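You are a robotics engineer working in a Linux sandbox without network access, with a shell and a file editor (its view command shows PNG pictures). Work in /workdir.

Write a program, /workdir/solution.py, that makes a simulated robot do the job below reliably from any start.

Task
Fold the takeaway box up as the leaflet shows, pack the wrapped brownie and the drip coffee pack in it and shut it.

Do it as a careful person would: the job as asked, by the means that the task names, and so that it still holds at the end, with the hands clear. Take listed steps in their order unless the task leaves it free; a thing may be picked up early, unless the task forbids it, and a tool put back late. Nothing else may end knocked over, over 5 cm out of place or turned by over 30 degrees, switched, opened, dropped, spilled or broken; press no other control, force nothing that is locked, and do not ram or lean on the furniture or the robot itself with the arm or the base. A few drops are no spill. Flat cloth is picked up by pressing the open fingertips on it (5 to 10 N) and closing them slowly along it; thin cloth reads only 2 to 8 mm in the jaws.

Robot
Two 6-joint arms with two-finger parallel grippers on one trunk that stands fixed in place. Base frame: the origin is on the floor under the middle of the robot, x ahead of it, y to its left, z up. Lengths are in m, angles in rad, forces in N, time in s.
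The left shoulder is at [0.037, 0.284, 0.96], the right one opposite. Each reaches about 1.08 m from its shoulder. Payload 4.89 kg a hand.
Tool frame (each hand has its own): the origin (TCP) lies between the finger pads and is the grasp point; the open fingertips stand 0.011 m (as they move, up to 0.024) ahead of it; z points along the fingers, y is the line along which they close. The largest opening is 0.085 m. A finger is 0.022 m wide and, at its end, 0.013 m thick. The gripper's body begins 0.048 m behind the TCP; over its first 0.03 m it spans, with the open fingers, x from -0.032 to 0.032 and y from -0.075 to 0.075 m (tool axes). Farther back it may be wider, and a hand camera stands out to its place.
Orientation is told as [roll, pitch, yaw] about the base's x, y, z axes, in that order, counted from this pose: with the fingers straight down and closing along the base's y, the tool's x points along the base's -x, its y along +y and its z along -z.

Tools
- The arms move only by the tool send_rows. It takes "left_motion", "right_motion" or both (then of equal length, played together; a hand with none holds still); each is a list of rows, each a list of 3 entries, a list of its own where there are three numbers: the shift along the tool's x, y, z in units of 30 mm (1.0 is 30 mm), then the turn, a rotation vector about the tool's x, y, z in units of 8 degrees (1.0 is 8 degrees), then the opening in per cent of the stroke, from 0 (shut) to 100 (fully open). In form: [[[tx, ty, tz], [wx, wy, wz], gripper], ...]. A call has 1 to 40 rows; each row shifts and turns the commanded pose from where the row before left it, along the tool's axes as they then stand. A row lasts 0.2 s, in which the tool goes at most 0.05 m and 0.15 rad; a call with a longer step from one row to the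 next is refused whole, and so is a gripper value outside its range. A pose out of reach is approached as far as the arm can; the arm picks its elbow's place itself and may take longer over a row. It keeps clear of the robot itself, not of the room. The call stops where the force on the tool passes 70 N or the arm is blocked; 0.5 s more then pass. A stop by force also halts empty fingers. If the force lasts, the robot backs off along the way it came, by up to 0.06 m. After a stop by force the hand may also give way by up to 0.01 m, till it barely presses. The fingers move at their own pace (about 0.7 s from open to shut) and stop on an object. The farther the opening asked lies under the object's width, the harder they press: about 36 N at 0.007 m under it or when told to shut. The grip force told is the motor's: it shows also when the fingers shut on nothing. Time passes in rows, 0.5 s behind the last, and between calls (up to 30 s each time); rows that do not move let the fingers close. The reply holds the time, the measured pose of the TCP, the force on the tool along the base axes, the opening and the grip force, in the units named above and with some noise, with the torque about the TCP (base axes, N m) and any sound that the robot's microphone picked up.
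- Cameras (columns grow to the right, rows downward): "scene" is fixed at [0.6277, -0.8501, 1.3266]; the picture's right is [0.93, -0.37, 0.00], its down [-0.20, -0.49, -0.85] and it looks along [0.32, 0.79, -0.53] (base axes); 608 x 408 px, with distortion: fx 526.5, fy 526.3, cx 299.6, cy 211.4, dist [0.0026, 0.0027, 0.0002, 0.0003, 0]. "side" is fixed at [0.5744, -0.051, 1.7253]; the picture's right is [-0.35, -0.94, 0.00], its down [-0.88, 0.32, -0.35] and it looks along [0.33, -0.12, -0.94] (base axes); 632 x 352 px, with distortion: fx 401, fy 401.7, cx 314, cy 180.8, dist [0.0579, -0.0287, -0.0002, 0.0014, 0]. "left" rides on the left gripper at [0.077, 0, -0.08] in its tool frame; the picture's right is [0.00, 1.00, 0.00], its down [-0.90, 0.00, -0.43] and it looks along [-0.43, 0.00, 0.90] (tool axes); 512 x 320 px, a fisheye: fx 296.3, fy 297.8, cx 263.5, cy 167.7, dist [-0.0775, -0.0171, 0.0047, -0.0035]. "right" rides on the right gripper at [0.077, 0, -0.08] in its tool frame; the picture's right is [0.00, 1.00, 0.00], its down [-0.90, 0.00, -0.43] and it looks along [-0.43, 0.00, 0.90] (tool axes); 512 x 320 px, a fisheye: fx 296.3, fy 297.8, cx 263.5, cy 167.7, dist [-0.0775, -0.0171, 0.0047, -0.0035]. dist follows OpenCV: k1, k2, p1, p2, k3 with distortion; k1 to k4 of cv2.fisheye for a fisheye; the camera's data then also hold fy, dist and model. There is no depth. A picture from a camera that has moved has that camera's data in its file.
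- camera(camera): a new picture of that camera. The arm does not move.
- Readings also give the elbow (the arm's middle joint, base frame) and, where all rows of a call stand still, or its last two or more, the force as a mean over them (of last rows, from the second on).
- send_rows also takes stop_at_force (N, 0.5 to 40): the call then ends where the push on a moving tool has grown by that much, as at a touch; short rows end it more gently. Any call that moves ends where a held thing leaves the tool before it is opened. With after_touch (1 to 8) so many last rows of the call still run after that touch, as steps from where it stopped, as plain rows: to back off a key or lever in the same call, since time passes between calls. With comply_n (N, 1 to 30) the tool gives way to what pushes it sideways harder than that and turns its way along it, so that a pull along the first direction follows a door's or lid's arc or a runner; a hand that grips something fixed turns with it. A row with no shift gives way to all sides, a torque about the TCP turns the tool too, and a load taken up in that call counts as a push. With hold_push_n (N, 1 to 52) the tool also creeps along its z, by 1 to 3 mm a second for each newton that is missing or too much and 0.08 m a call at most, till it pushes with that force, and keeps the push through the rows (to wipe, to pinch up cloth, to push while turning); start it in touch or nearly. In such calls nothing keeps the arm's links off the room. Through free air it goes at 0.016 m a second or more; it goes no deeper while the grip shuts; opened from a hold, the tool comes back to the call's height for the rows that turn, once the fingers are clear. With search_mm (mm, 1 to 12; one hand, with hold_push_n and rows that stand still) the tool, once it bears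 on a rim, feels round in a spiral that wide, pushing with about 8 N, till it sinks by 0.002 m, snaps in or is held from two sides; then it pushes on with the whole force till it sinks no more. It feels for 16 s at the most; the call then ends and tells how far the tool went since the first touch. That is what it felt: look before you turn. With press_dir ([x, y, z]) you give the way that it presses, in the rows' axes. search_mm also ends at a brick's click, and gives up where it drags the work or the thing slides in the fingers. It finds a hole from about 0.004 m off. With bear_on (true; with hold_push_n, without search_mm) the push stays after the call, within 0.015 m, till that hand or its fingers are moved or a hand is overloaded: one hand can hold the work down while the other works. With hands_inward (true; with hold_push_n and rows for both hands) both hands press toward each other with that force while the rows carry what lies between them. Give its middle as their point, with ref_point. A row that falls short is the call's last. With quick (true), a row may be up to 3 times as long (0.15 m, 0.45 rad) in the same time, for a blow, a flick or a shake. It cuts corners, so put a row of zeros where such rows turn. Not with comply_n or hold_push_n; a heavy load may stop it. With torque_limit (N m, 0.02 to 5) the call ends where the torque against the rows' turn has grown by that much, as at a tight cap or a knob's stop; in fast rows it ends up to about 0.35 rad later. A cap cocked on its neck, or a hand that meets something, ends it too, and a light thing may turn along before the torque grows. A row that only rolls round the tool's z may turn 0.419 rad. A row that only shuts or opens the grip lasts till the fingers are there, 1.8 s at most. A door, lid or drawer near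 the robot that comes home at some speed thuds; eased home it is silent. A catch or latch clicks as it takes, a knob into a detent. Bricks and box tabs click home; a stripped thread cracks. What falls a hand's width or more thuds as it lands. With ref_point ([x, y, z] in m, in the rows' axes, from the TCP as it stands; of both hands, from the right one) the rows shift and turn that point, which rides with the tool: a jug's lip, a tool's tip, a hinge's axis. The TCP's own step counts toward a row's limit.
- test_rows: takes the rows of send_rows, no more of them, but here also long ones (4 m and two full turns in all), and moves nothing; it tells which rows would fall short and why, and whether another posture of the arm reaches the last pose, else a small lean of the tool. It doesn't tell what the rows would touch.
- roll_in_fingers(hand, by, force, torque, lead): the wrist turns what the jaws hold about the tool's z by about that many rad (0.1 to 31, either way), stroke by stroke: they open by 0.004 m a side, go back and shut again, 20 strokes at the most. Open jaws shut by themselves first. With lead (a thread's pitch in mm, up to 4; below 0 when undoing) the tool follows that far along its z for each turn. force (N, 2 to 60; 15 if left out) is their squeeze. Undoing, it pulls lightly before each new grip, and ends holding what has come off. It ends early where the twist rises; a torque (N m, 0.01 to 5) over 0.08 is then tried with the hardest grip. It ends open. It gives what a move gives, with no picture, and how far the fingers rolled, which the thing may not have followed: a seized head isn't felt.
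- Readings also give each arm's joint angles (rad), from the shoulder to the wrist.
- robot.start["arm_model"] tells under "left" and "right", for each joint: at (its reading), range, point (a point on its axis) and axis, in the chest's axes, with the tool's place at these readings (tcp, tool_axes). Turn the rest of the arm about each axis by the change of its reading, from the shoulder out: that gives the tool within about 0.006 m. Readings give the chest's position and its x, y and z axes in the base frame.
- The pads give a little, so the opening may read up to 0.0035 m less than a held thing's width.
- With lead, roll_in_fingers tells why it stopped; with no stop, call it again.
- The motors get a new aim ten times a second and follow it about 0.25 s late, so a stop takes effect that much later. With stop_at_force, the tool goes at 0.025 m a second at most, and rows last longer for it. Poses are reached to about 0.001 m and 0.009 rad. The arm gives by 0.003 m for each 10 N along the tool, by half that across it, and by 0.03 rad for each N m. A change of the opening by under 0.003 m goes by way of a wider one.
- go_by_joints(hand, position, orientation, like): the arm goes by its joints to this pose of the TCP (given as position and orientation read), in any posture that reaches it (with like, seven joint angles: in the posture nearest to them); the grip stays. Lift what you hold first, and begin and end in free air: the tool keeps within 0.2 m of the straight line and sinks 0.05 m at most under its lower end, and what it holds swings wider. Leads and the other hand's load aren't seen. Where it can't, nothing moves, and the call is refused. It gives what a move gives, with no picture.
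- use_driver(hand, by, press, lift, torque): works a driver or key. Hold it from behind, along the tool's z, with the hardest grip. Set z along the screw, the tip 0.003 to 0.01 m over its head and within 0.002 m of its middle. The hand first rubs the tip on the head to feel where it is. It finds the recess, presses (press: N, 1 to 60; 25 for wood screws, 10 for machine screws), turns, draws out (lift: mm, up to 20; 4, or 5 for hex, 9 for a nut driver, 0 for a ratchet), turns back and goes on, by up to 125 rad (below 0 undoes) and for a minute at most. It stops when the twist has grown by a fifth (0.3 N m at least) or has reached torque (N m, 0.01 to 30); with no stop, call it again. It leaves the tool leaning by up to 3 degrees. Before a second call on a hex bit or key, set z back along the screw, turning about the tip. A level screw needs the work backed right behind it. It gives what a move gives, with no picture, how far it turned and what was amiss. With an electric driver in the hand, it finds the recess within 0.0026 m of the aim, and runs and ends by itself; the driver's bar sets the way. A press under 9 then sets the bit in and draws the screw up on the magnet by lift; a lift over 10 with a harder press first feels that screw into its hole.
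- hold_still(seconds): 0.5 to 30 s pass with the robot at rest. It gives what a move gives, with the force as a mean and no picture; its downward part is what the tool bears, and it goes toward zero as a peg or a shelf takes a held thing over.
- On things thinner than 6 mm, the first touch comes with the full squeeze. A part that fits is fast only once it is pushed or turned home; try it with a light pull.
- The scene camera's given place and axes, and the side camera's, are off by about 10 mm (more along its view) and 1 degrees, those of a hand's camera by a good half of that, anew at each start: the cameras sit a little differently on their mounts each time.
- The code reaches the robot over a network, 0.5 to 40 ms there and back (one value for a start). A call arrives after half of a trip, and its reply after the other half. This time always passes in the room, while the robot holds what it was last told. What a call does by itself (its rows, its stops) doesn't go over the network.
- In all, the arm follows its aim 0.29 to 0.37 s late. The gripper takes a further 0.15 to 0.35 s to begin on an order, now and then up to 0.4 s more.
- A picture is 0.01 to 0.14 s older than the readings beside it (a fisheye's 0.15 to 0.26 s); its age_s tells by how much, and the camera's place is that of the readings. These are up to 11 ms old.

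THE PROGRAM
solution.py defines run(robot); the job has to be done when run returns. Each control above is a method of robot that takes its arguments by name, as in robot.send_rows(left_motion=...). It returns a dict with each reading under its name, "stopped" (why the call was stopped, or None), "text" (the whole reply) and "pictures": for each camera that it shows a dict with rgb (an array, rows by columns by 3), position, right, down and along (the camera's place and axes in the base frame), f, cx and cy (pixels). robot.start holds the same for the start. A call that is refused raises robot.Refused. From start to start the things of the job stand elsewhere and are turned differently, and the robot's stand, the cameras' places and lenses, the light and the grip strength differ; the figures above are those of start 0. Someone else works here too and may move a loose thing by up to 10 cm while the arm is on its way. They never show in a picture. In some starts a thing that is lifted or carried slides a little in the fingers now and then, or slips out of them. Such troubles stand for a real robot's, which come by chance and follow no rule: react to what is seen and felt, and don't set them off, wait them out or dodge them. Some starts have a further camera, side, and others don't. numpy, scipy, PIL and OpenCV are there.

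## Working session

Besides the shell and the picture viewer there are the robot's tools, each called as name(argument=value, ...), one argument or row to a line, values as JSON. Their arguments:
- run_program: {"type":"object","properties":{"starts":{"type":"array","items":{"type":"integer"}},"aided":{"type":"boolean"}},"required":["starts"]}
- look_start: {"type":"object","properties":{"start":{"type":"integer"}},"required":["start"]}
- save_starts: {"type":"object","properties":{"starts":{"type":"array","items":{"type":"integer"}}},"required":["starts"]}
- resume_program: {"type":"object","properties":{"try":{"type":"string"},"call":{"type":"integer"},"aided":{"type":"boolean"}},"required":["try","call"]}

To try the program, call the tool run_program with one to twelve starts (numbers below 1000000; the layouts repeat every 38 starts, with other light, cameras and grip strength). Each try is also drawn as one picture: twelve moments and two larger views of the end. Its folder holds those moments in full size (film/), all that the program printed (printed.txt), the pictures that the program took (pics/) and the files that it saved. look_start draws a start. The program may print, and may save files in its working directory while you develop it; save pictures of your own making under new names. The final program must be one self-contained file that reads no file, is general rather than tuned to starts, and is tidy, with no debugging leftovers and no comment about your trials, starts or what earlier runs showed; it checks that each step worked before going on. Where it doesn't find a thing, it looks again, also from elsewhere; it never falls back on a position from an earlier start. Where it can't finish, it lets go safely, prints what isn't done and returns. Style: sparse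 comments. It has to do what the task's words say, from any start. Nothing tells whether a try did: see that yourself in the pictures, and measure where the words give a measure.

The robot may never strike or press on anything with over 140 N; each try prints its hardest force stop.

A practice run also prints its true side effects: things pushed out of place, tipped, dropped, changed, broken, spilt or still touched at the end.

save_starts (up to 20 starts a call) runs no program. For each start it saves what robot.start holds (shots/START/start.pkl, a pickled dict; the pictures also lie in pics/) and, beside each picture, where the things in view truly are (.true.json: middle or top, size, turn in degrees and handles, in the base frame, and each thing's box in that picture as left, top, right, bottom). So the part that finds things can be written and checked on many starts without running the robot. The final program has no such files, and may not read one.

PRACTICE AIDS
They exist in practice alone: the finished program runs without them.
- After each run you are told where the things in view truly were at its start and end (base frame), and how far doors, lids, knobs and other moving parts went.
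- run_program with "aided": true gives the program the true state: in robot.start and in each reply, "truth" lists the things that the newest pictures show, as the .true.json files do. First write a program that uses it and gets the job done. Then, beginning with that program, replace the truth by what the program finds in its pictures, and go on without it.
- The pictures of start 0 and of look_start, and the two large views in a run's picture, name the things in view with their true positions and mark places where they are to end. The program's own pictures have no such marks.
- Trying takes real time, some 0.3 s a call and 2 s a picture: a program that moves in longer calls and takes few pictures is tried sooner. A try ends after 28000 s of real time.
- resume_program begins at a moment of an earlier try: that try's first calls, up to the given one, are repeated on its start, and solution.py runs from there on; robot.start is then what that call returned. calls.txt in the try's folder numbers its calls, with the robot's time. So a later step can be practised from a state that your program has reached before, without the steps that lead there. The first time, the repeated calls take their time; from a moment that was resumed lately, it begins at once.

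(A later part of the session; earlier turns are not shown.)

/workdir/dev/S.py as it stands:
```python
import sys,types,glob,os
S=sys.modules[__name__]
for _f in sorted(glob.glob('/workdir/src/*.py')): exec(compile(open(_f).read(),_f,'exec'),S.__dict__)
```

```bash
cd /workdir; cat src/g_packs.py src/h_station.py src/i_run.py
```

```text
def on_board(job, name):
    """A pack's middle and the direction of its length, in the box's frame."""
    item, arms = job.items[name], job.arms
    return arms.axes.T @ (placing(item)[1] - arms.origin), item['yaw'] - job.box['yaw']


def pack_corners(name, middle, yaw):
    return middle + item_shape({'x': 0, 'y': 0, 'z': 0, 'yaw': yaw, 'size': SIZES[name]})[0][:4]


def nearer_hand(job, name):
    return LEFT if (placing(job.items[name])[1] - job.arms.origin) @ heading(job.table['yaw'] + 90) > 0 else RIGHT


def item_grip(name, middle, along):
    """The hand leans back along the pack, so that the pack's far end hangs low under an upright hand."""
    tilt = GRIP_TILTS[name]
    R = frame(along * sin(tilt) - Z * cos(tilt), np.cross(Z, along))
    return tip_at(middle - along * (SIZES[name][0] / 2 - 22), R, 47).at_height(2).opened(75)


def item_place(s, z, gap):
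    return tip_at((0, 14 * s, z), lean(spin=-90 * s), 47).opened(gap)


def best_grip(job, s, name, middle, yaw):
    shoulder = job.arms.axes.T @ (SHOULDER * (1, s, 1) - job.arms.origin)
    grips = [item_grip(name, middle, along) for along in (heading(yaw), -heading(yaw)) if along @ unit(middle - shoulder) > -0.3]
    return min(grips, key=lambda grip: job.strain(s, grip.shift(z=45)) + np.linalg.norm(grip.p - shoulder) / 500)


def best_shove(job, s, name, fault):
    """The start and end of a push along the board after which fault(middle, yaw) is least."""
    (middle, yaw), (axes, origin), options = on_board(job, name), placing(job.table), []
    yaw_of_table = job.table['yaw'] - job.box['yaw']
    for bearing, distance in product(range(0, 360, 20), (30, 55, 80, 110)):
        push = heading(bearing + yaw_of_table)
        goal = middle + distance * push
        depth, across, _ = ((job.arms.origin + pack_corners(name, goal, yaw) @ job.arms.axes.T - origin) @ axes).T
        cost = fault(goal, yaw) + distance / 100 + max(30 - depth.min(), depth.max() - 415, np.abs(across).max() - 365, 0) / 5
        rear = ((pack_corners(name, middle, yaw) - middle) @ push).min()
        for tilt in (0, 20, 40):
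            R = turn(Z, wrap(bearing, 180) + yaw_of_table) @ lean(-tilt)
            start = tip_at(middle + (rear - 21 - tilt / 4) * push, R, 30).at_height(5)
            end = start.shift(*(distance + 10) * push)
            nearness = max(190 - abs(start.p[1]), 0) / 10 * (start.p[0] < 200)
            options.append((cost + nearness + tilt / 100 + job.strain(s, start.shift(z=45)) + job.strain(s, end), start, end))
    return min(options, key=lambda option: option[0])[1:]


def shove(job, s, name, fault):
    arms = job.arms
    job.clear_hands()
    job.seek(s, name)
    start, end = best_shove(job, s, name, fault)
    job.park(-s, start, end)
    arms.arrive(s, start.shift(z=100), start.shift(z=24))
    if not arms.touch(s, 5):
        arms.go(s, end, step=5, stop_at_force=6)
    arms.go(s, arms.aim(s).shift(*6 * unit(start.p - end.p)), arms.aim(s).shift(z=100))
    job.seek(s, name)


def pick(job, name):
    """Returns the hand that has the pack."""
    arms = job.arms
    for _ in range(6):
        s = nearer_hand(job, name)
        before, grip = placing(job.items[name])[1], best_grip(job, s, name, *on_board(job, name))
        if job.strain(s, grip.shift(z=25)) > 1:
            shove(job, s, name, lambda middle, yaw: 3 * job.strain(s, best_grip(job, s, name, middle, yaw).shift(z=45)))
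            continue
        job.park(-s, grip, item_place(s, 125, 0))
        arms.arrive(s, *[grip.shift(z=100)] * int(np.linalg.norm(arms.aim(s).p - grip.p) > 90), grip.shift(z=40), wait=1)
        if not job.spot(name, [job.picture(HAND[s])], before, 160):
            arms.go(s, grip.shift(z=100))
            job.seek(s, name)
        elif np.linalg.norm(placing(job.items[name])[1] - before) < 12:
            grip = best_grip(job, s, name, *on_board(job, name))
            arms.go(s, grip.shift(z=25))
            if arms.go(s, grip, step=5, stop_at_force=4) or arms.pose(s).height() < 6:
                arms.grip(s, SIZES[name][1] - 5, 5)
            if arms.gripping(s):
                del job.items[name]
                return s
            break
    raise Failed(f'the {name} could not be picked up')


def packed(job, s, name):
    """Whether the pack's colour shows on the box's floor."""
    arms = job.arms
    arms.go(s, item_place(s, 143, 30), wait=2)
    picture = job.picture(HAND[s])
    job.park(s)
    floor = arms.origin + vec(*product(range(-36, 37, 2), range(-70, 71, 2), [25])) @ arms.axes.T
    hue = sample(picture.green / picture.red, picture.project(floor)[None])
    return np.mean(hue > 1.15 if name == 'coffee' else hue < 0.88 * min(np.median(hue), 1)) > 0.05


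def pack(job, name):
    arms = job.arms
    if name not in job.items and packed(job, RIGHT, name):
        return
    first = nearer_hand(job, name) if name in job.items else LEFT
    if not job.seek(first, name):
        job.park(first)
        if not job.seek(-first, name):
            raise Failed(f'the {name} was not found')
    s = pick(job, name)
    held, arms.carrying = arms.aim(s), s
    over = item_place(s, 125, held.gap)
    beside = over.shift(v=140 * s)
    half_way = Pose((held.p + beside.p) / 2 * (1, 1, 0) + 105 * Z, lean(), held.gap)
    arms.arrive(s, held.shift(z=35), half_way, beside, over, item_place(s, 85, held.gap), step=25)
    if not arms.go(s, item_place(s, 47, held.gap), step=4, stop_at_force=2.5) and arms.pose(s).height() > 70:
        arms.go(s, over, beside, half_way, held.shift(z=35), step=25)
        raise Failed(f'the {name} did not go into the box')
    arms.carrying = None
    arms.grip(s, SIZES[name][1] + 4, 5)
    arms.go(s, arms.aim(s).shift(z=6), step=6)
    arms.grip(s, 30)
    if not packed(job, s, name):
        raise Failed(f'the {name} is not in the box')
    job.look(s)
    job.park(s)


def place_of(box):
    return vec(box['x'], box['y'], box['yaw'])


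def frames_at(job, places):
    """The box's axes and origin at each place (x, y, yaw)."""
    return Rotation.from_rotvec(np.outer(places[:, 2], Z), degrees=True).as_matrix(), places * (1, 1, 0) + job.arms.origin * Z


def arm_at(job, places, s, pose):
    turns, centres = frames_at(job, places)
    return s, centres + turns @ pose.p, turns @ pose.R[:, 2]


def hardship(job, step, places):
    hold, works = arm_at(job, places, -step.s, step.hold.pose), [arm_at(job, places, step.s, pose) for pose in step.poses]
    return np.max([strain(*work, job.table) + crowding(work, hold) for work in works], axis=0) + strain(*hold, job.table)


def intrusion(job, places, name, middle, yaw, working=True):
    """How deep a pack lies in the room that the box, or the work on it, needs with the box at each place."""
    zones = [((-80, -125), (110, 125))] + [((0, -135), (242, 135))] * int(job.box['back'] + max(job.box['lid'], 0) < 45)
    for s in HAND:
        if job.box['top', s] < 45:
            zones += [((-115, 0), (115, 240 * s)), ((-20, 0), (20, 305 * s))] if working else [((-62, 0), (62, 242 * s))]
    corners, (turns, centres) = job.arms.origin + pack_corners(name, middle, yaw) @ job.arms.axes.T, frames_at(job, places)
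    rim = ((np.vstack(np.linspace(corners, np.roll(corners, 1, axis=0), 5)) - centres[:, None]) @ turns)[..., :2]
    return np.max([np.minimum(rim - np.min(zone, 0), np.max(zone, 0) - rim).min(2).max(1) for zone in zones], axis=0)


def best_place(job, steps):
    """Where the box should go for the first of the steps and as many more as can be, or None if it may stay."""
    (axes, origin), now = placing(job.table), place_of(job.box)

    def unfitness(places, room):
        yaws = wrap(places[:, 2] - job.table['yaw'])
        margins = (places[:, :2] - origin[:2]) @ axes[:2, 0] - 44 * cos(yaws) - 88 * np.abs(sin(yaws))
        return (np.maximum(EDGE_MARGIN - margins, 0) / 10 + np.maximum(np.abs(yaws) - 55, 0) + hardship(job, steps[0], places)
                + sum(intrusion(job, places, name, *on_board(job, name)) > -room for name in job.items))

    if job.box['back'] + job.box['lid'] > 100 or (present := unfitness(now[None], 0)[0]) < 1:
        return None
    places = vec(*[(*(origin + axes @ (depth, across, 0))[:2], now[2] + wrap(job.table['yaw'] + yaw - now[2]))
                   for depth, across, yaw in product(range(70, 155, 12), range(-160, 201, 20), range(-50, 41, 6))])
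    cost = unfitness(places, 8)
    if present < cost.min() + 0.7:
        return None
    places, cost = places[cost < cost.min() + 0.4], cost[cost < cost.min() + 0.4]
    ease = np.clip(1.3 - vec(*[hardship(job, step, places) for step in steps[:9]]), 0, 1)
    cost += np.linalg.norm((places - now) / (200, 150, 60), axis=1) - 0.6 * np.minimum.accumulate(ease).sum(0)
    return places[cost.argmin()]


def clear_way(job, route):
    """Pushes the packs off the route along which the box slides, and out of the room for the work at its end."""
    for name in list(job.items):
        def depth(middle, yaw):
            return max(intrusion(job, route, name, middle, yaw, False).max(), *intrusion(job, route[-1:], name, middle, yaw))

        for _ in range(3):
            if depth(*on_board(job, name)) > 0:
                shove(job, nearer_hand(job, name), name, lambda middle, yaw: max(depth(middle, yaw) + 18, 0) / 4)


def take_tab(job, s):
    """Pinches the end of a flat side by its two cut edges."""
    arms, beyond = job.arms, tab_grip(s).shift(v=28 * s)
    arms.arrive(s, beyond.shift(z=90), beyond.shift(z=15))
    job.look(-s)
    arms.arrive(s, beyond)
    if not arms.touch(s, -5):
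        raise Failed('the board was not felt')
    level = arms.pose(s).height()
    arms.go(s, beyond.at_height(level + 1.5), tab_grip(s).at_height(level + 1.5), tab_grip(s).at_height(level + 2.6), step=6)
    job.pinch(s, 74, 82, 'the end of the side', 72)


def carry(job, route):
    """Slides the box through the places, by a locked side wall or by the end of a flat side."""
    arms, box, handles = job.arms, job.box, []
    for s in HAND:
        walled = box['top', s] > 45
        if walled or box['outer', s] + box['inner', s] < 25:
            pose = hold_wall(s).pose if walled else tab_grip(s)
            twist = abs(wrap(box['yaw'] - job.table['yaw']) - 90 * s) / 60
            cost = strain(*arm_at(job, route, s, pose), job.table).max() + (twist + 2 * (not walled)) - arms.gripping(s)
            handles.append((cost, s, walled, pose))
    if not handles:
        raise Failed('the box offers no grip')
    _, s, walled, pose = min(handles)

    def track(pose):
        return [arms.local(Pose(centre + axes @ pose.p, axes @ pose.R, pose.gap)) for axes, centre in zip(*frames_at(job, route))]

    if walled:
        job.hold(s, hold_wall(s))
    else:
        job.clear_hands()
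        job.park(-s, pose)
        take_tab(job, s)
    route = np.linspace(place_of(job.box), route[-1], len(route))
    job.park(-s, *track(pose))
    arms.lift(s, 1.5)
    arms.go(s, *track(arms.aim(s)), step=8, wait=1)
    job.settle(job.box | dict(zip(('x', 'y', 'yaw'), route[-1])))
    if walled:
        arms.bear(s, hold_wall(s).force, 3)
    else:
        arms.let_go(s)
    job.look(-s)


def station(job, steps):
    """Brings the box within reach for the steps, with the packs out of the way."""
    for _ in range(4):
        goal = best_place(job, steps)
        if goal is None:
            return clear_way(job, place_of(job.box)[None])
        route = np.linspace(place_of(job.box), goal, 12)
        clear_way(job, route)
        carry(job, route)
    raise Failed('the box could not be brought within reach')


def prepare(job, steps):
    s, hold = -steps[0].s, steps[0].hold
    for _ in range(4):
        station(job, steps)
        if job.holds(s, hold):
            return
        job.hold(s, hold)
    raise Failed('the box could not be held within reach')


ANY = 180


class Step(NamedTuple):
    """s is the working hand, folds maps creases to their angle and tolerance afterwards,
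    hold is what the other hand does meanwhile, and poses are those that are hardest to reach."""
    words: str
    action: object
    s: int
    folds: dict = {}
    hold: Hold = None
    poses: tuple = ()


def both(*key, angle, tolerance):
    return {(*key, s): (angle, tolerance) for s in HAND}


def ear_step(s):
    starts = [ear_face(k, s, -50).shift(9 * k, v * s, z) for k in (1, -1) for v, z in ((60, 60), (35, 0))]
    return Step(f'fold the {HAND[s]} ears', fold_ears, s, {('ear', k, s): (90, 25) for k in (1, -1)} | {'front': (85, 15)}, hold_side(-s), starts)


def side_steps(s, hold):
    return (Step(f'raise the {HAND[s]} side', raise_side, s, {('outer', s): (50, 18), ('top', s): (5, 40), ('inner', s): (20, 40)},
                 hold, (side_flat(s, 92, 38), side_edge(s, 0).shift(z=120))),
            Step(f'lock the {HAND[s]} side', lock_side, s, {('outer', s): (90, 10), ('top', s): (85, ANY), ('inner', s): (95, ANY)},
                 hold, (side_face(s, 40, 0, 10, 8, 66, 0).shift(v=70 * s, z=70), side_pinch(s, 28, 16, 2))))


def wing_step(s):
    return Step(f'fold the {HAND[s]} wing', fold_wing, s, {'lid': (-52, 25), ('wing', s): (95, 15)},
                hold_wall(-s), (wing_face(s, 44, 28).back(30), wing_pinch(s, 44, 90), wing_pinch(s, 44, 0).shift(-30, 100 * s, 20)))


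def free_tray(job, s):
    station(job, CLOSING)
    job.clear_hands()


FOLDING = (
    Step('lift the lid', lift_lid, RIGHT, {'back': (22, 20), 'lid': (40, 18)},
         HOLD_FRONT, (wing_edge(RIGHT, 0, 0, -9).shift(z=30), wing_edge(RIGHT, 30, 30, 0, 35).shift(15, -70, 60))),
    Step('raise the back wall', raise_back, RIGHT, {'back': (80, 18), 'lid': (-40, 25)} | both('ear', 1, angle=-35, tolerance=ANY),
         HOLD_FRONT, (lid_pinch(20, 60).shift(-20, -130, 20), lid_pinch(75, 48), lid_pinch(75, 48).shift(-10, -90, 10))),
    Step('raise the front wall', raise_front, RIGHT, {'front': (88, 16)} | both('ear', -1, angle=-35, tolerance=ANY),
         HOLD_REAR, (front_edge(0).shift(z=30), front_edge(40))),
    ear_step(LEFT), ear_step(RIGHT),
    Step('square the walls', square_walls, RIGHT, {'front': (90, 10), 'back': (90, 10)}, hold_side(LEFT),
         (*[wing_edge(RIGHT, 78, -45, -20, 35, 16).shift(v=v) for v in (0, -70)],
          front_face(RIGHT, 60, 25).shift(u=-10), front_face(RIGHT, 60, 25).shift(-10, -110, 60))),
    *side_steps(RIGHT, hold_side(LEFT)), *side_steps(LEFT, hold_wall(RIGHT)),
    Step('fold the flap', fold_flap, LEFT, {'lid': (-48, 25), 'flap': (56, 20)}, hold_wall(RIGHT),
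         (flap_pinch(LEFT, 45, 0), flap_pinch(LEFT, 47, 0).shift(v=60))),
    wing_step(LEFT), wing_step(RIGHT))
PACKING = (
    Step('set the tray ready', free_tray, RIGHT),
    Step('pack the coffee', lambda job, s: pack(job, 'coffee'), RIGHT),
    Step('pack the brownie', lambda job, s: pack(job, 'brownie'), LEFT))
CLOSING = (
    Step('swing the lid over', swing_lid, RIGHT, {'back': (88, 12), 'lid': (45, 25), 'flap': (56, 25)}, hold_rim(LEFT),
         [lid_back(RIGHT, 34).shift(12, v, 20) for v in (0, -110)]),
    Step('tuck the flap in', tuck_flap, RIGHT, {'back': (86, 10), 'lid': (94, 12), 'flap': (85, 15)} | both('wing', angle=93, tolerance=15),
         hold_rim(LEFT), (flap_tip(RIGHT, -50, 90, 24),)),
    Step('square the box', square_box, RIGHT, {'back': (90, 5), 'lid': (90, 7), 'flap': (88, 15)},
         hold_rim(LEFT), (back_face(RIGHT, 70).shift(z=50),)))
STEPS = (Step('find the blank', lambda job, s: job.survey(), RIGHT), *FOLDING, *PACKING, *CLOSING)


def do_step(job, index, again):
    step = STEPS[index]
    if again and job.box:
        job.look(step.s, {key: job.box[key] for key in step.folds})
    if step.hold:
        prepare(job, [later for later in STEPS[index:] if later.hold])
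    step.action(job, step.s)
    if step.folds:
        job.confirm(step.s, step.folds)


def attempt(job, index):
    for count in range(4):
        try:
            do_step(job, index, count > 0)
            return True
        except (Failed, job.robot.Refused) as trouble:
            print(f'While trying to {STEPS[index].words}: {trouble}')
            job.withdraw()
    return False


def run(robot):
    job = Job(robot)
    for index in range(len(STEPS)):
        if not attempt(job, index):
            print('Not done: ' + ', '.join(step.words for step in STEPS[index:]))
            return
    job.withdraw()
    print('The box is folded, packed and shut.')
```

```bash
cd /workdir; cat dev/wrap.py dev/dry.py tools.py; ls runs | tail -20
```

```text
# ---- development wrapper ----
import pickle, time, traceback
NAMES = {'front wall': 'front', 'back wall': 'back', 'lid': 'lid', 'tuck flap': 'flap'}
for _s, _n in HAND.items():
    NAMES.update({f'{_n} front ear': ('ear', -1, _s), f'{_n} back ear': ('ear', 1, _s), f'{_n} outer wall': ('outer', _s), f'{_n} wall top': ('top', _s), f'{_n} inner wall': ('inner', _s), f'{_n} lid wing': ('wing', _s)})


import builtins
REPORT = open('report.txt', 'w')


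def print(*a):
    builtins.print(*a, file=REPORT, flush=True)
    if str(a[0]).startswith(('While', '   with', 'FAILED', 'real')):
        builtins.print(*a)


def short(k):
    return k if isinstance(k, str) else (k[0][0] + ('F' if k[1] < 0 else 'B') * (len(k) == 3) + 'RL'[k[-1] > 0])


class Spy:
    def __init__(self, robot, calls):
        self.r, self.start, self.calls, self.truth, self.fresh, self.last, self.log = robot, robot.start, calls, {}, {}, robot.start, open('log.txt', 'w')
        self.job, self.shots = None, []
        self.note(robot.start)

    def note(self, rep):
        self.fresh = {}
        for t in rep.get('truth') or []:
            n = t['name'].replace('takeaway box ', '')
            self.fresh[NAMES.get(n, n)] = t
        self.truth.update(self.fresh)

    def __getattr__(self, name):
        if name == 'Refused':
            return self.r.Refused

        def call(**kw):
            rep = getattr(self.r, name)(**kw)
            self.calls += 1
            self.note(rep)
            if name == 'camera':
                self.shots.append((self.calls, kw['camera'], rep['pictures'][kw['camera']], {s: tuple(self.job.arms.measured(s)) for s in HAND}))
                return rep
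            self.last = rep
            a = self.job.arms; keep = a.last; a.last = rep
            ex = [l for l in rep['text'].split('\n') if 'heard' in l or 'short by' in l]
            import sys
            f = sys._getframe(1); where = []
            while f:
                if f.f_code.co_name not in ('move', 'go', 'arrive', 'call', 'run', '<module>', '<lambda>') and f.f_globals is globals(): where.append(f'{f.f_code.co_name}:{f.f_lineno}')
                f = f.f_back
            self.log.write(f"{self.calls} t={rep['clock']:.0f} {'<'.join(where[:3])} " + ' '.join(
                f"{HAND[s][0]}{'*' * (HAND[s] + '_motion' in kw)} p={np.round(a.pose(s).p).astype(int).tolist()} h={a.pose(s).height():.1f} g={a.gap(s):.1f}/{rep[HAND[s] + '_grasp_force']:.0f} F={np.round(a.force(s)).astype(int).tolist()}".replace(', ', ',') for s in HAND)
                + ' ' + ','.join(f"{short(k)}={t['now']:.0f}" for k, t in self.fresh.items() if abs(t.get('now', 0)) > 1) + f" {rep['stopped'] or ''} {' '.join(ex)[:150]}\n")
            self.log.flush()
            a.last = keep
            return rep
        return call


def box_error(spy, box):
    t = spy.truth.get('takeaway box')
    if not t:
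        return None
    d = turn(Z, box['yaw']).T @ (placing(box)[1] - 1000 * vec(*t['centre']) + 1.5 * Z)
    return vec(d[0], d[1], box['z'] + spy.job.level - 748, wrap(box['yaw'] - t['yaw'] - 90))


def report(job, tag):
    spy, box = job.robot, job.box
    e = box_error(spy, box)
    its = ' '.join(f"{n[:3]}{np.round([i['x'] - 1e3 * t['centre'][0], i['y'] - 1e3 * t['centre'][1], wrap(i['yaw'] - t['yaw'], 180)]).astype(int).tolist()}" for n, i in job.items.items() for k, t in spy.fresh.items() if isinstance(k, str) and n in k)
    print(f"#{spy.calls} t={spy.last['clock']:.0f} {tag} at {box['x']:.0f},{box['y']:.0f},{box['yaw']:.0f} err", None if e is None else np.round(e, 1).tolist(), its,
          ' '.join(f"{short(k)}={box[k]:.0f}/{'%.0f' % spy.fresh[k]['now'] if k in spy.fresh else '?'}" for k in CREASES if box[k] or k in spy.fresh and abs(spy.fresh[k]['now']) > 4).replace(', ', ','))


class DevJob(Job):
    def fit_box(self, pictures, box, doubtful):
        r = super().fit_box(pictures, box, doubtful)
        spy = self.robot
        shots = [(n, c, {k: v for k, v in d.items() if k != 'rgb'}, h) for n, c, d, h in spy.shots[-len(pictures):]]
        pickle.dump(dict(shots=shots, mounts=self.mounts, guess=box, doubtful=doubtful, fit=r, truth=spy.truth, fresh=list(spy.fresh), table=self.table, items=self.items), open(f'look_{spy.calls:04d}.pkl', 'wb'))
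        self.share = max(self.share, r[0]) if getattr(self, 'share_at', None) == spy.calls else r[0]
        self.share_at = spy.calls
        return r

    def look(self, s, *a, **k):
        r = super().look(s, *a, **k)
        report(self, f'look {self.share:.2f}')
        return r

    def spot(self, name, pictures, centre, radius):
        spy = self.robot
        shots = [(n, c, {k: v for k, v in d.items() if k != 'rgb'}, h) for n, c, d, h in spy.shots[-len(pictures):]]
        r = super().spot(name, pictures, centre, radius)
        pickle.dump(dict(shots=shots, mounts=self.mounts, box=self.box, name=name, centre=centre, radius=radius, ok=r, item=self.items.get(name), truth=spy.truth, fresh=list(spy.fresh)), open(f'spot_{spy.calls:04d}_{name}.pkl', 'wb'))
        import sys
        if sys._getframe(1).f_code.co_name != 'look':
            t = [t for k, t in spy.truth.items() if isinstance(k, str) and name in k]
            i = self.items.get(name)
            print(f'#{spy.calls} spot {name} by {sys._getframe(1).f_code.co_name}: {r}', np.round([i['x'] - 1e3 * t[0]['centre'][0], i['y'] - 1e3 * t[0]['centre'][1], wrap(i['yaw'] - t[0]['yaw'], 180)]).astype(int).tolist() if t and i else '')
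        return r

    def withdraw(self):
        import sys
        err = sys.exc_info()[1]
        print('   withdraw at call', self.robot.calls, [f'{f.name}:{f.lineno}' for f in traceback.extract_tb(err.__traceback__)][2:] if err else '')
        self.robot.camera(camera='scene')
        self.fails = getattr(self, 'fails', 0) + 1
        if self.fails > 5:
            raise RuntimeError('too many')
        super().withdraw()

    def survey(self):
        try:
            super().survey()
        finally:
            pickle.dump(dict(shots=[(n, c, {k: v for k, v in d.items() if k != 'rgb'}, h) for n, c, d, h in self.robot.shots], truth=self.robot.truth), open('survey.pkl', 'wb'))
        report(self, 'survey')
        print('table', {k: round(float(v)) for k, v in self.table.items()}, 'mounts', np.round(list(self.mounts.values()), 1).tolist(), list(self.items))


def traced(f):
    def g(job, *a):
        print(f'#{job.robot.calls} {f.__name__}', np.round(a[0][[0, -1]]).astype(int).tolist() if f.__name__ == 'carry' else a[:2])
        return f(job, *a)
    return g


carry, shove = traced(carry), traced(shove)


def plain(x):
    if isinstance(x, Pose):
        return ('Pose', x.p.tolist(), x.R.tolist(), float(x.gap))
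    if isinstance(x, tuple):
        return tuple(map(plain, x))
    if isinstance(x, dict):
        return {k: plain(v) for k, v in x.items()}
    return round(float(x), 3) if isinstance(x, (float, np.floating, np.integer)) else x


def run(robot):
    spy = Spy(robot, RESUME['calls'] if RESUME else 0)
    job = spy.job = DevJob(spy)
    t0 = time.time()
    if RESUME:
        job.__dict__.update(RESUME['job'])
        job.settle(job.box)
        job.arms.bearing = RESUME['bearing']
        for s in HAND:
            job.arms.aims[s] = job.arms.aims[s].opened(RESUME['gaps'][s])
    if 'experiment' in globals():
        return experiment(job, spy)
    try:
        for i in range(RESUME['step'] if RESUME else 0, min(LAST + 1, len(STEPS))):
            what = STEPS[i].words
            state = dict(calls=spy.calls, step=i, job={k: plain(v) for k, v in job.__dict__.items() if k not in ('robot', 'arms', 'share', 'share_at')}, bearing=job.arms.bearing, gaps={s: float(job.arms.aims[s].gap) for s in HAND})
            open(f'state_{i:02d}.txt', 'w').write(repr(state))
            print(f'== {i} {what} (call {spy.calls})')
            if not attempt(job, i):
                raise Failed('gave up')
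        state = dict(calls=spy.calls, step=i + 1, job={k: plain(v) for k, v in job.__dict__.items() if k not in ('robot', 'arms', 'share', 'share_at')}, bearing=job.arms.bearing, gaps={s: float(job.arms.aims[s].gap) for s in HAND})
        open(f'state_{i + 1:02d}.txt', 'w').write(repr(state))
    except Exception as err:
        print('FAILED at call', spy.calls, repr(err)[:300], [f'{f.name}:{f.lineno}' for f in traceback.extract_tb(err.__traceback__)][1:])
        spy.camera(camera='scene')
    print('real', round(time.time() - t0), 'sim', spy.last['clock'])
"""Kinematic dry run in the world frame with the real steps and stationing."""
import sys,time; sys.path[:0]=['/workdir','/workdir/dev']
import S, tools
from S import *
class Mock:
    class Refused(Exception): pass
    def __init__(m):
        m.P={s:Pose(vec(600,260*s,1050),lean(),85) for s in HAND}; m.log=[]; m.tag=''; m.held={s:False for s in HAND}; m.start=m.rep(); m.t=0; m.calls=0
    def rep(m,stop=None):
        r=dict(stopped=stop,text='click')
        for s,h in HAND.items():
            p=m.P[s]; r.update({h+'_position':p.p/1e3,h+'_orientation':Rotation.from_matrix(p.R@UPRIGHT.T).as_euler('xyz'),h+'_opening':max(p.gap,9.7*m.held[s])/1e3,h+'_wrist_force':[0,0,0],h+'_grasp_force':3*m.held[s]})
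        return r
    def hold_still(m,seconds): m.t+=seconds; return m.rep()
    def send_rows(m,left_motion=None,right_motion=None,**kw):
        rows={s:r for s,r in ((1,left_motion),(-1,right_motion)) if r}; m.t+=.6; m.calls+=1
        f=sys._getframe(1)
        while f.f_code.co_name in ('move','go','arrive','touch','grip','lift','push','bear','roll'): f=f.f_back
        for i in range(len(next(iter(rows.values())))):
            m.t+=.2
            for s,r in rows.items():
                p=m.P[s]; m.P[s]=Pose(p.p+p.R@np.array(r[i][0])*30,p.R@Rotation.from_rotvec(np.array(r[i][1])*np.radians(8)).as_matrix(),r[i][2]*.85)
                if m.P[s].gap>p.gap+3: m.held[s]=False
            m.log.append((m.tag,dict(m.P),tuple(rows),f'{f.f_code.co_name}:{f.f_lineno}'))
        return m.rep()
class DJ(Job):
    def look(j,s,exp=None): j.box|=exp or {}; j.arms.go(s,j.view(s),wait=2); return j.box
    def pinch(j,s,lo,hi,what,gap=0): j.arms.grip(s,gap); j.robot.held[s]=True; j.arms.last=j.robot.rep()
    def picture(j,*a): return None
    def spot(j,*a): return True
def touch(self,s,z,force=3): self.go(s,self.aim(s).at_height(z+6.8 if z!=5 else 5),step=3); return z!=5
Arms.touch=touch
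_grip=Arms.grip
def grip(self,s,gap,wait=4):
    _grip(self,s,gap,wait)
    if gap in (43,41) and wait==5: self.robot.held[s]=True; self.last=self.robot.rep()
    return self.gap(s)
Arms.grip=grip
def lift_edge(arms,s,edge,inward,force,angles):
    start=edge(0,-9).shift(z=6); arms.go(s,start.shift(z=110),start.shift(z=30),start,*[edge(a,3) for a in (0,8,20,*angles)],step=15)
S.lift_edge=lift_edge
def packed(job,s,name): job.arms.go(s,item_place(s,143,30)); job.park(s); return True
S.packed=packed
_shove,_carry=S.shove,S.carry
def shove(job,s,name,fault):
    a,b=best_shove(job,s,name,fault); _shove(job,s,name,fault)
    d=job.arms.axes@(b.p-a.p); d-=10*unit(d); job.items[name]['x']+=d[0]; job.items[name]['y']+=d[1]
    job.notes.append(f"shove {name[:3]} {np.round(d[:2]).astype(int).tolist()}")
def carry(j,route):
    _carry(j,route); ax,o=placing(j.table); j.notes.append(f"{j.robot.tag[:16]}:{np.round((placing(j.box)[1]-o)@ax).astype(int)[:2].tolist()},{j.box['yaw']-j.table['yaw']:.0f}{'W' if any(j.arms.bearing.values()) else 'T'}")
S.shove,S.carry=shove,carry
def skeleton2(s,points,tool):
    base=SHOULDER*(1,s,1); wrist=points-242*tool-base
    bearing=np.arctan2(wrist[...,1],wrist[...,0])+s*np.arcsin(133/np.maximum(np.hypot(wrist[...,0],wrist[...,1]),133))
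    side=np.stack([-np.sin(bearing),np.cos(bearing),0*bearing],-1); link=unit(np.cross(tool,side)); inw=-s*side
    end=wrist-99.7*link-133*inw; span=np.linalg.norm(end,axis=-1,keepdims=True); along=(span**2+425**2-392**2)/(2*span)
    elbow=unit(end)*along+np.cross(unit(end),side)*np.sqrt(np.maximum(425**2-along**2,0))
    segs={'upper':(138*inw,elbow+138*inw,45),'elbow':(elbow-10*inw,elbow+160*inw,60),'fore':(elbow+7*inw,end+7*inw,40),'w1':(end-15*inw,end+133*inw,42),'w2':(end+133*inw-15*link,wrist,42),'hand':(wrist-15*tool,wrist+160*tool,42)}
    return {k:(np.linspace(a,b,9)+base,r) for k,(a,b,r) in segs.items()}
def clearance(L,R):
    return {(a,b):np.linalg.norm(A[:,None]-B[None],axis=-1).min((0,1))-ra-rb for a,(A,ra) in L.items() for b,(B,rb) in R.items() if (a,b)!=('hand','hand')}
def layout(n):
    T=tools.truth(n); b=T['takeaway box']; yaw=45 if n in (1,4) else 0; c=np.array(b['centre'])*1e3
    O=c-138*heading(yaw) if yaw else vec(662 if n in (0,13,16,19,25,31,33) else 612,c[1],748)
    items={k:dict(x=t['centre'][0]*1e3,y=t['centre'][1]*1e3,z=748,yaw=t['yaw'],size=SIZES[k]) for k in SIZES for name,t in T.items() if k in name}
    return dict(x=O[0],y=O[1],z=748,yaw=yaw),dict(x=c[0],y=c[1],z=748,yaw=wrap(b['yaw']+90)),items
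def world(n,last=99):
    m=Mock(); j=DJ(m); j.table,b,j.items=layout(n); j.settle(dict.fromkeys(CREASES,0)|b); j.notes=[]
    for s in HAND: m.P[s]=j.arms.aims[s]=(lambda P:Pose(turn(Z,j.table['yaw'])@P.p+j.arms.origin+68*heading(b['yaw']),turn(Z,j.table['yaw'])@P.R,85))(camera_pose(vec(-170,210*s,250),(-40,20*s,0)))
    j.arms.last=m.rep()
    for i,st in enumerate(STEPS[:last]):
        m.tag=st.words
        try:
            if i: do_step(j,i,False)
        except Failed as e:
            import traceback
            j.notes.append(f'\n   FAILED {st.words}: {e} '+' '.join(f'{f.name}:{f.lineno}' for f in traceback.extract_tb(e.__traceback__)[2:])); break
    return m,j
if __name__=='__main__':
  for n in map(int,sys.argv[1:]):
    t=time.time(); m,j=world(n); L=m.log
    print('start',n,f'{time.time()-t:.0f}s calls {m.calls} sim {m.t:.0f}',' | '.join(j.notes))
    if not L: continue
    W={s:(vec(*[x[1][s].p for x in L]),vec(*[x[1][s].R[:,2] for x in L])) for s in HAND}
    st=np.max([S.strain(s,*W[s],j.table) for s in HAND],0); c=clearance(*[skeleton2(s,*W[s]) for s in HAND]); cl=np.min(list(c.values()),0); seen={}
    for i,x in enumerate(L):
        if st[i]>1.5 or cl[i]<25:
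            o=seen.setdefault((x[0],x[3],x[2]),[0,999,None]); o[0]=max(o[0],st[i])
            if cl[i]<o[1]: o[1:]=cl[i],min(c,key=lambda k:c[k][i])
    for k,o in seen.items(): print('    ',*k,f'strain {o[0]:.1f} clear {o[1]:.0f}',o[2])
import json, pickle, glob, os
import numpy as np, cv2
from PIL import Image
def truth(s):
    d={}
    for f in glob.glob(f'shots/{s}/pics/*.true.json'):
        for t in json.load(open(f))['things']: d[t['name']]=t
    return d
def up(path,out,k=2,crop=None):
    im=Image.open(path)
    if crop: im=im.crop(crop)
    im.resize((int(im.width*k),int(im.height*k)),Image.LANCZOS).save(out)
def sheet(paths,out,cols=3,k=1.0):
    ims=[Image.open(p).convert('RGB') if isinstance(p,str) else Image.fromarray(p) for p in paths]
    w=max(i.width for i in ims); h=max(i.height for i in ims)
    w=int(w*k);h=int(h*k)
    S=Image.new('RGB',(w*cols,h*((len(ims)+cols-1)//cols)))
    for n,i in enumerate(ims):
        S.paste(i.resize((int(i.width*k),int(i.height*k)),Image.LANCZOS),(n%cols*w,n//cols*h))
    S.save(out)
def loadpic(path):
    c=json.load(open(path.replace('.png','.json')))
    for k in ('position','right','down','along','dist'): c[k]=np.array(c[k],float)
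    c['rgb']=np.array(Image.open(path).convert('RGB'))
    return c
def project(c,P):
    P=np.asarray(P,float); d=P-c['position']
    x,y,z=d@c['right'],d@c['down'],d@c['along']
    k=c['dist']
    if c['model']=='fisheye':
        r=np.hypot(x,y)+1e-12; t=np.arctan2(r,z); t2=t*t
        s=t*(1+t2*(k[0]+t2*(k[1]+t2*(k[2]+t2*k[3]))))/r
        s=np.where(t<1.15,s,1e3)
        a,b=x*s,y*s
    else:
        a,b=x/z,y/z; r2=a*a+b*b; s=1+r2*(k[0]+r2*(k[1]+r2*k[4]))
        a,b=a*s+2*k[2]*a*b+k[3]*(r2+2*a*a), b*s+k[2]*(r2+2*b*b)+2*k[3]*a*b
    return np.stack([c['f']*a+c['cx'],c['fy']*b+c['cy']],-1)
def ortho(c,o,ex,ey,xr,yr,res):
    xs=np.arange(xr[0],xr[1],res); ys=np.arange(yr[0],yr[1],res)
    P=np.asarray(o)+xs[None,:,None]*np.asarray(ex)+ys[:,None,None]*np.asarray(ey)
    uv=project(c,P).astype(np.float32)
    return cv2.remap(c['rgb'],uv[...,0],uv[...,1],cv2.INTER_CUBIC)
def grid(im,xr,yr,res,st=0.01):
    im=im.copy()
    o=im.copy()
    for x in np.arange(np.ceil(xr[0]/st)*st,xr[1],st):
        i=int(round((x-xr[0])/res)); cv2.line(o,(i,0),(i,im.shape[0]),(0,0,255),1)
    for y in np.arange(np.ceil(yr[0]/st)*st,yr[1],st):
        i=int(round((y-yr[0])/res)); cv2.line(o,(0,i),(im.shape[1],i),(0,0,255),1)
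    im=cv2.addWeighted(im,0.75,o,0.25,0)
    for x in np.arange(np.ceil(xr[0]/st/2)*st*2,xr[1],2*st):
        cv2.putText(im,'%d'%round(x*1000),(int((x-xr[0])/res)-10,12),0,0.4,(255,255,255),1)
    for y in np.arange(np.ceil(yr[0]/st/2)*st*2,yr[1],2*st):
        cv2.putText(im,'%d'%round(y*1000),(0,int((y-yr[0])/res)+4),0,0.4,(255,255,255),1)
    return im
066_start2
067_start2
068_start16
069_start1
069_start16
069_start2
069_start8
070_start1
070_start12
070_start16
070_start8
071_start12
071_start16
071_start8
072_start0
072_start1
072_start12
072_start16
072_start7
072_start8
```

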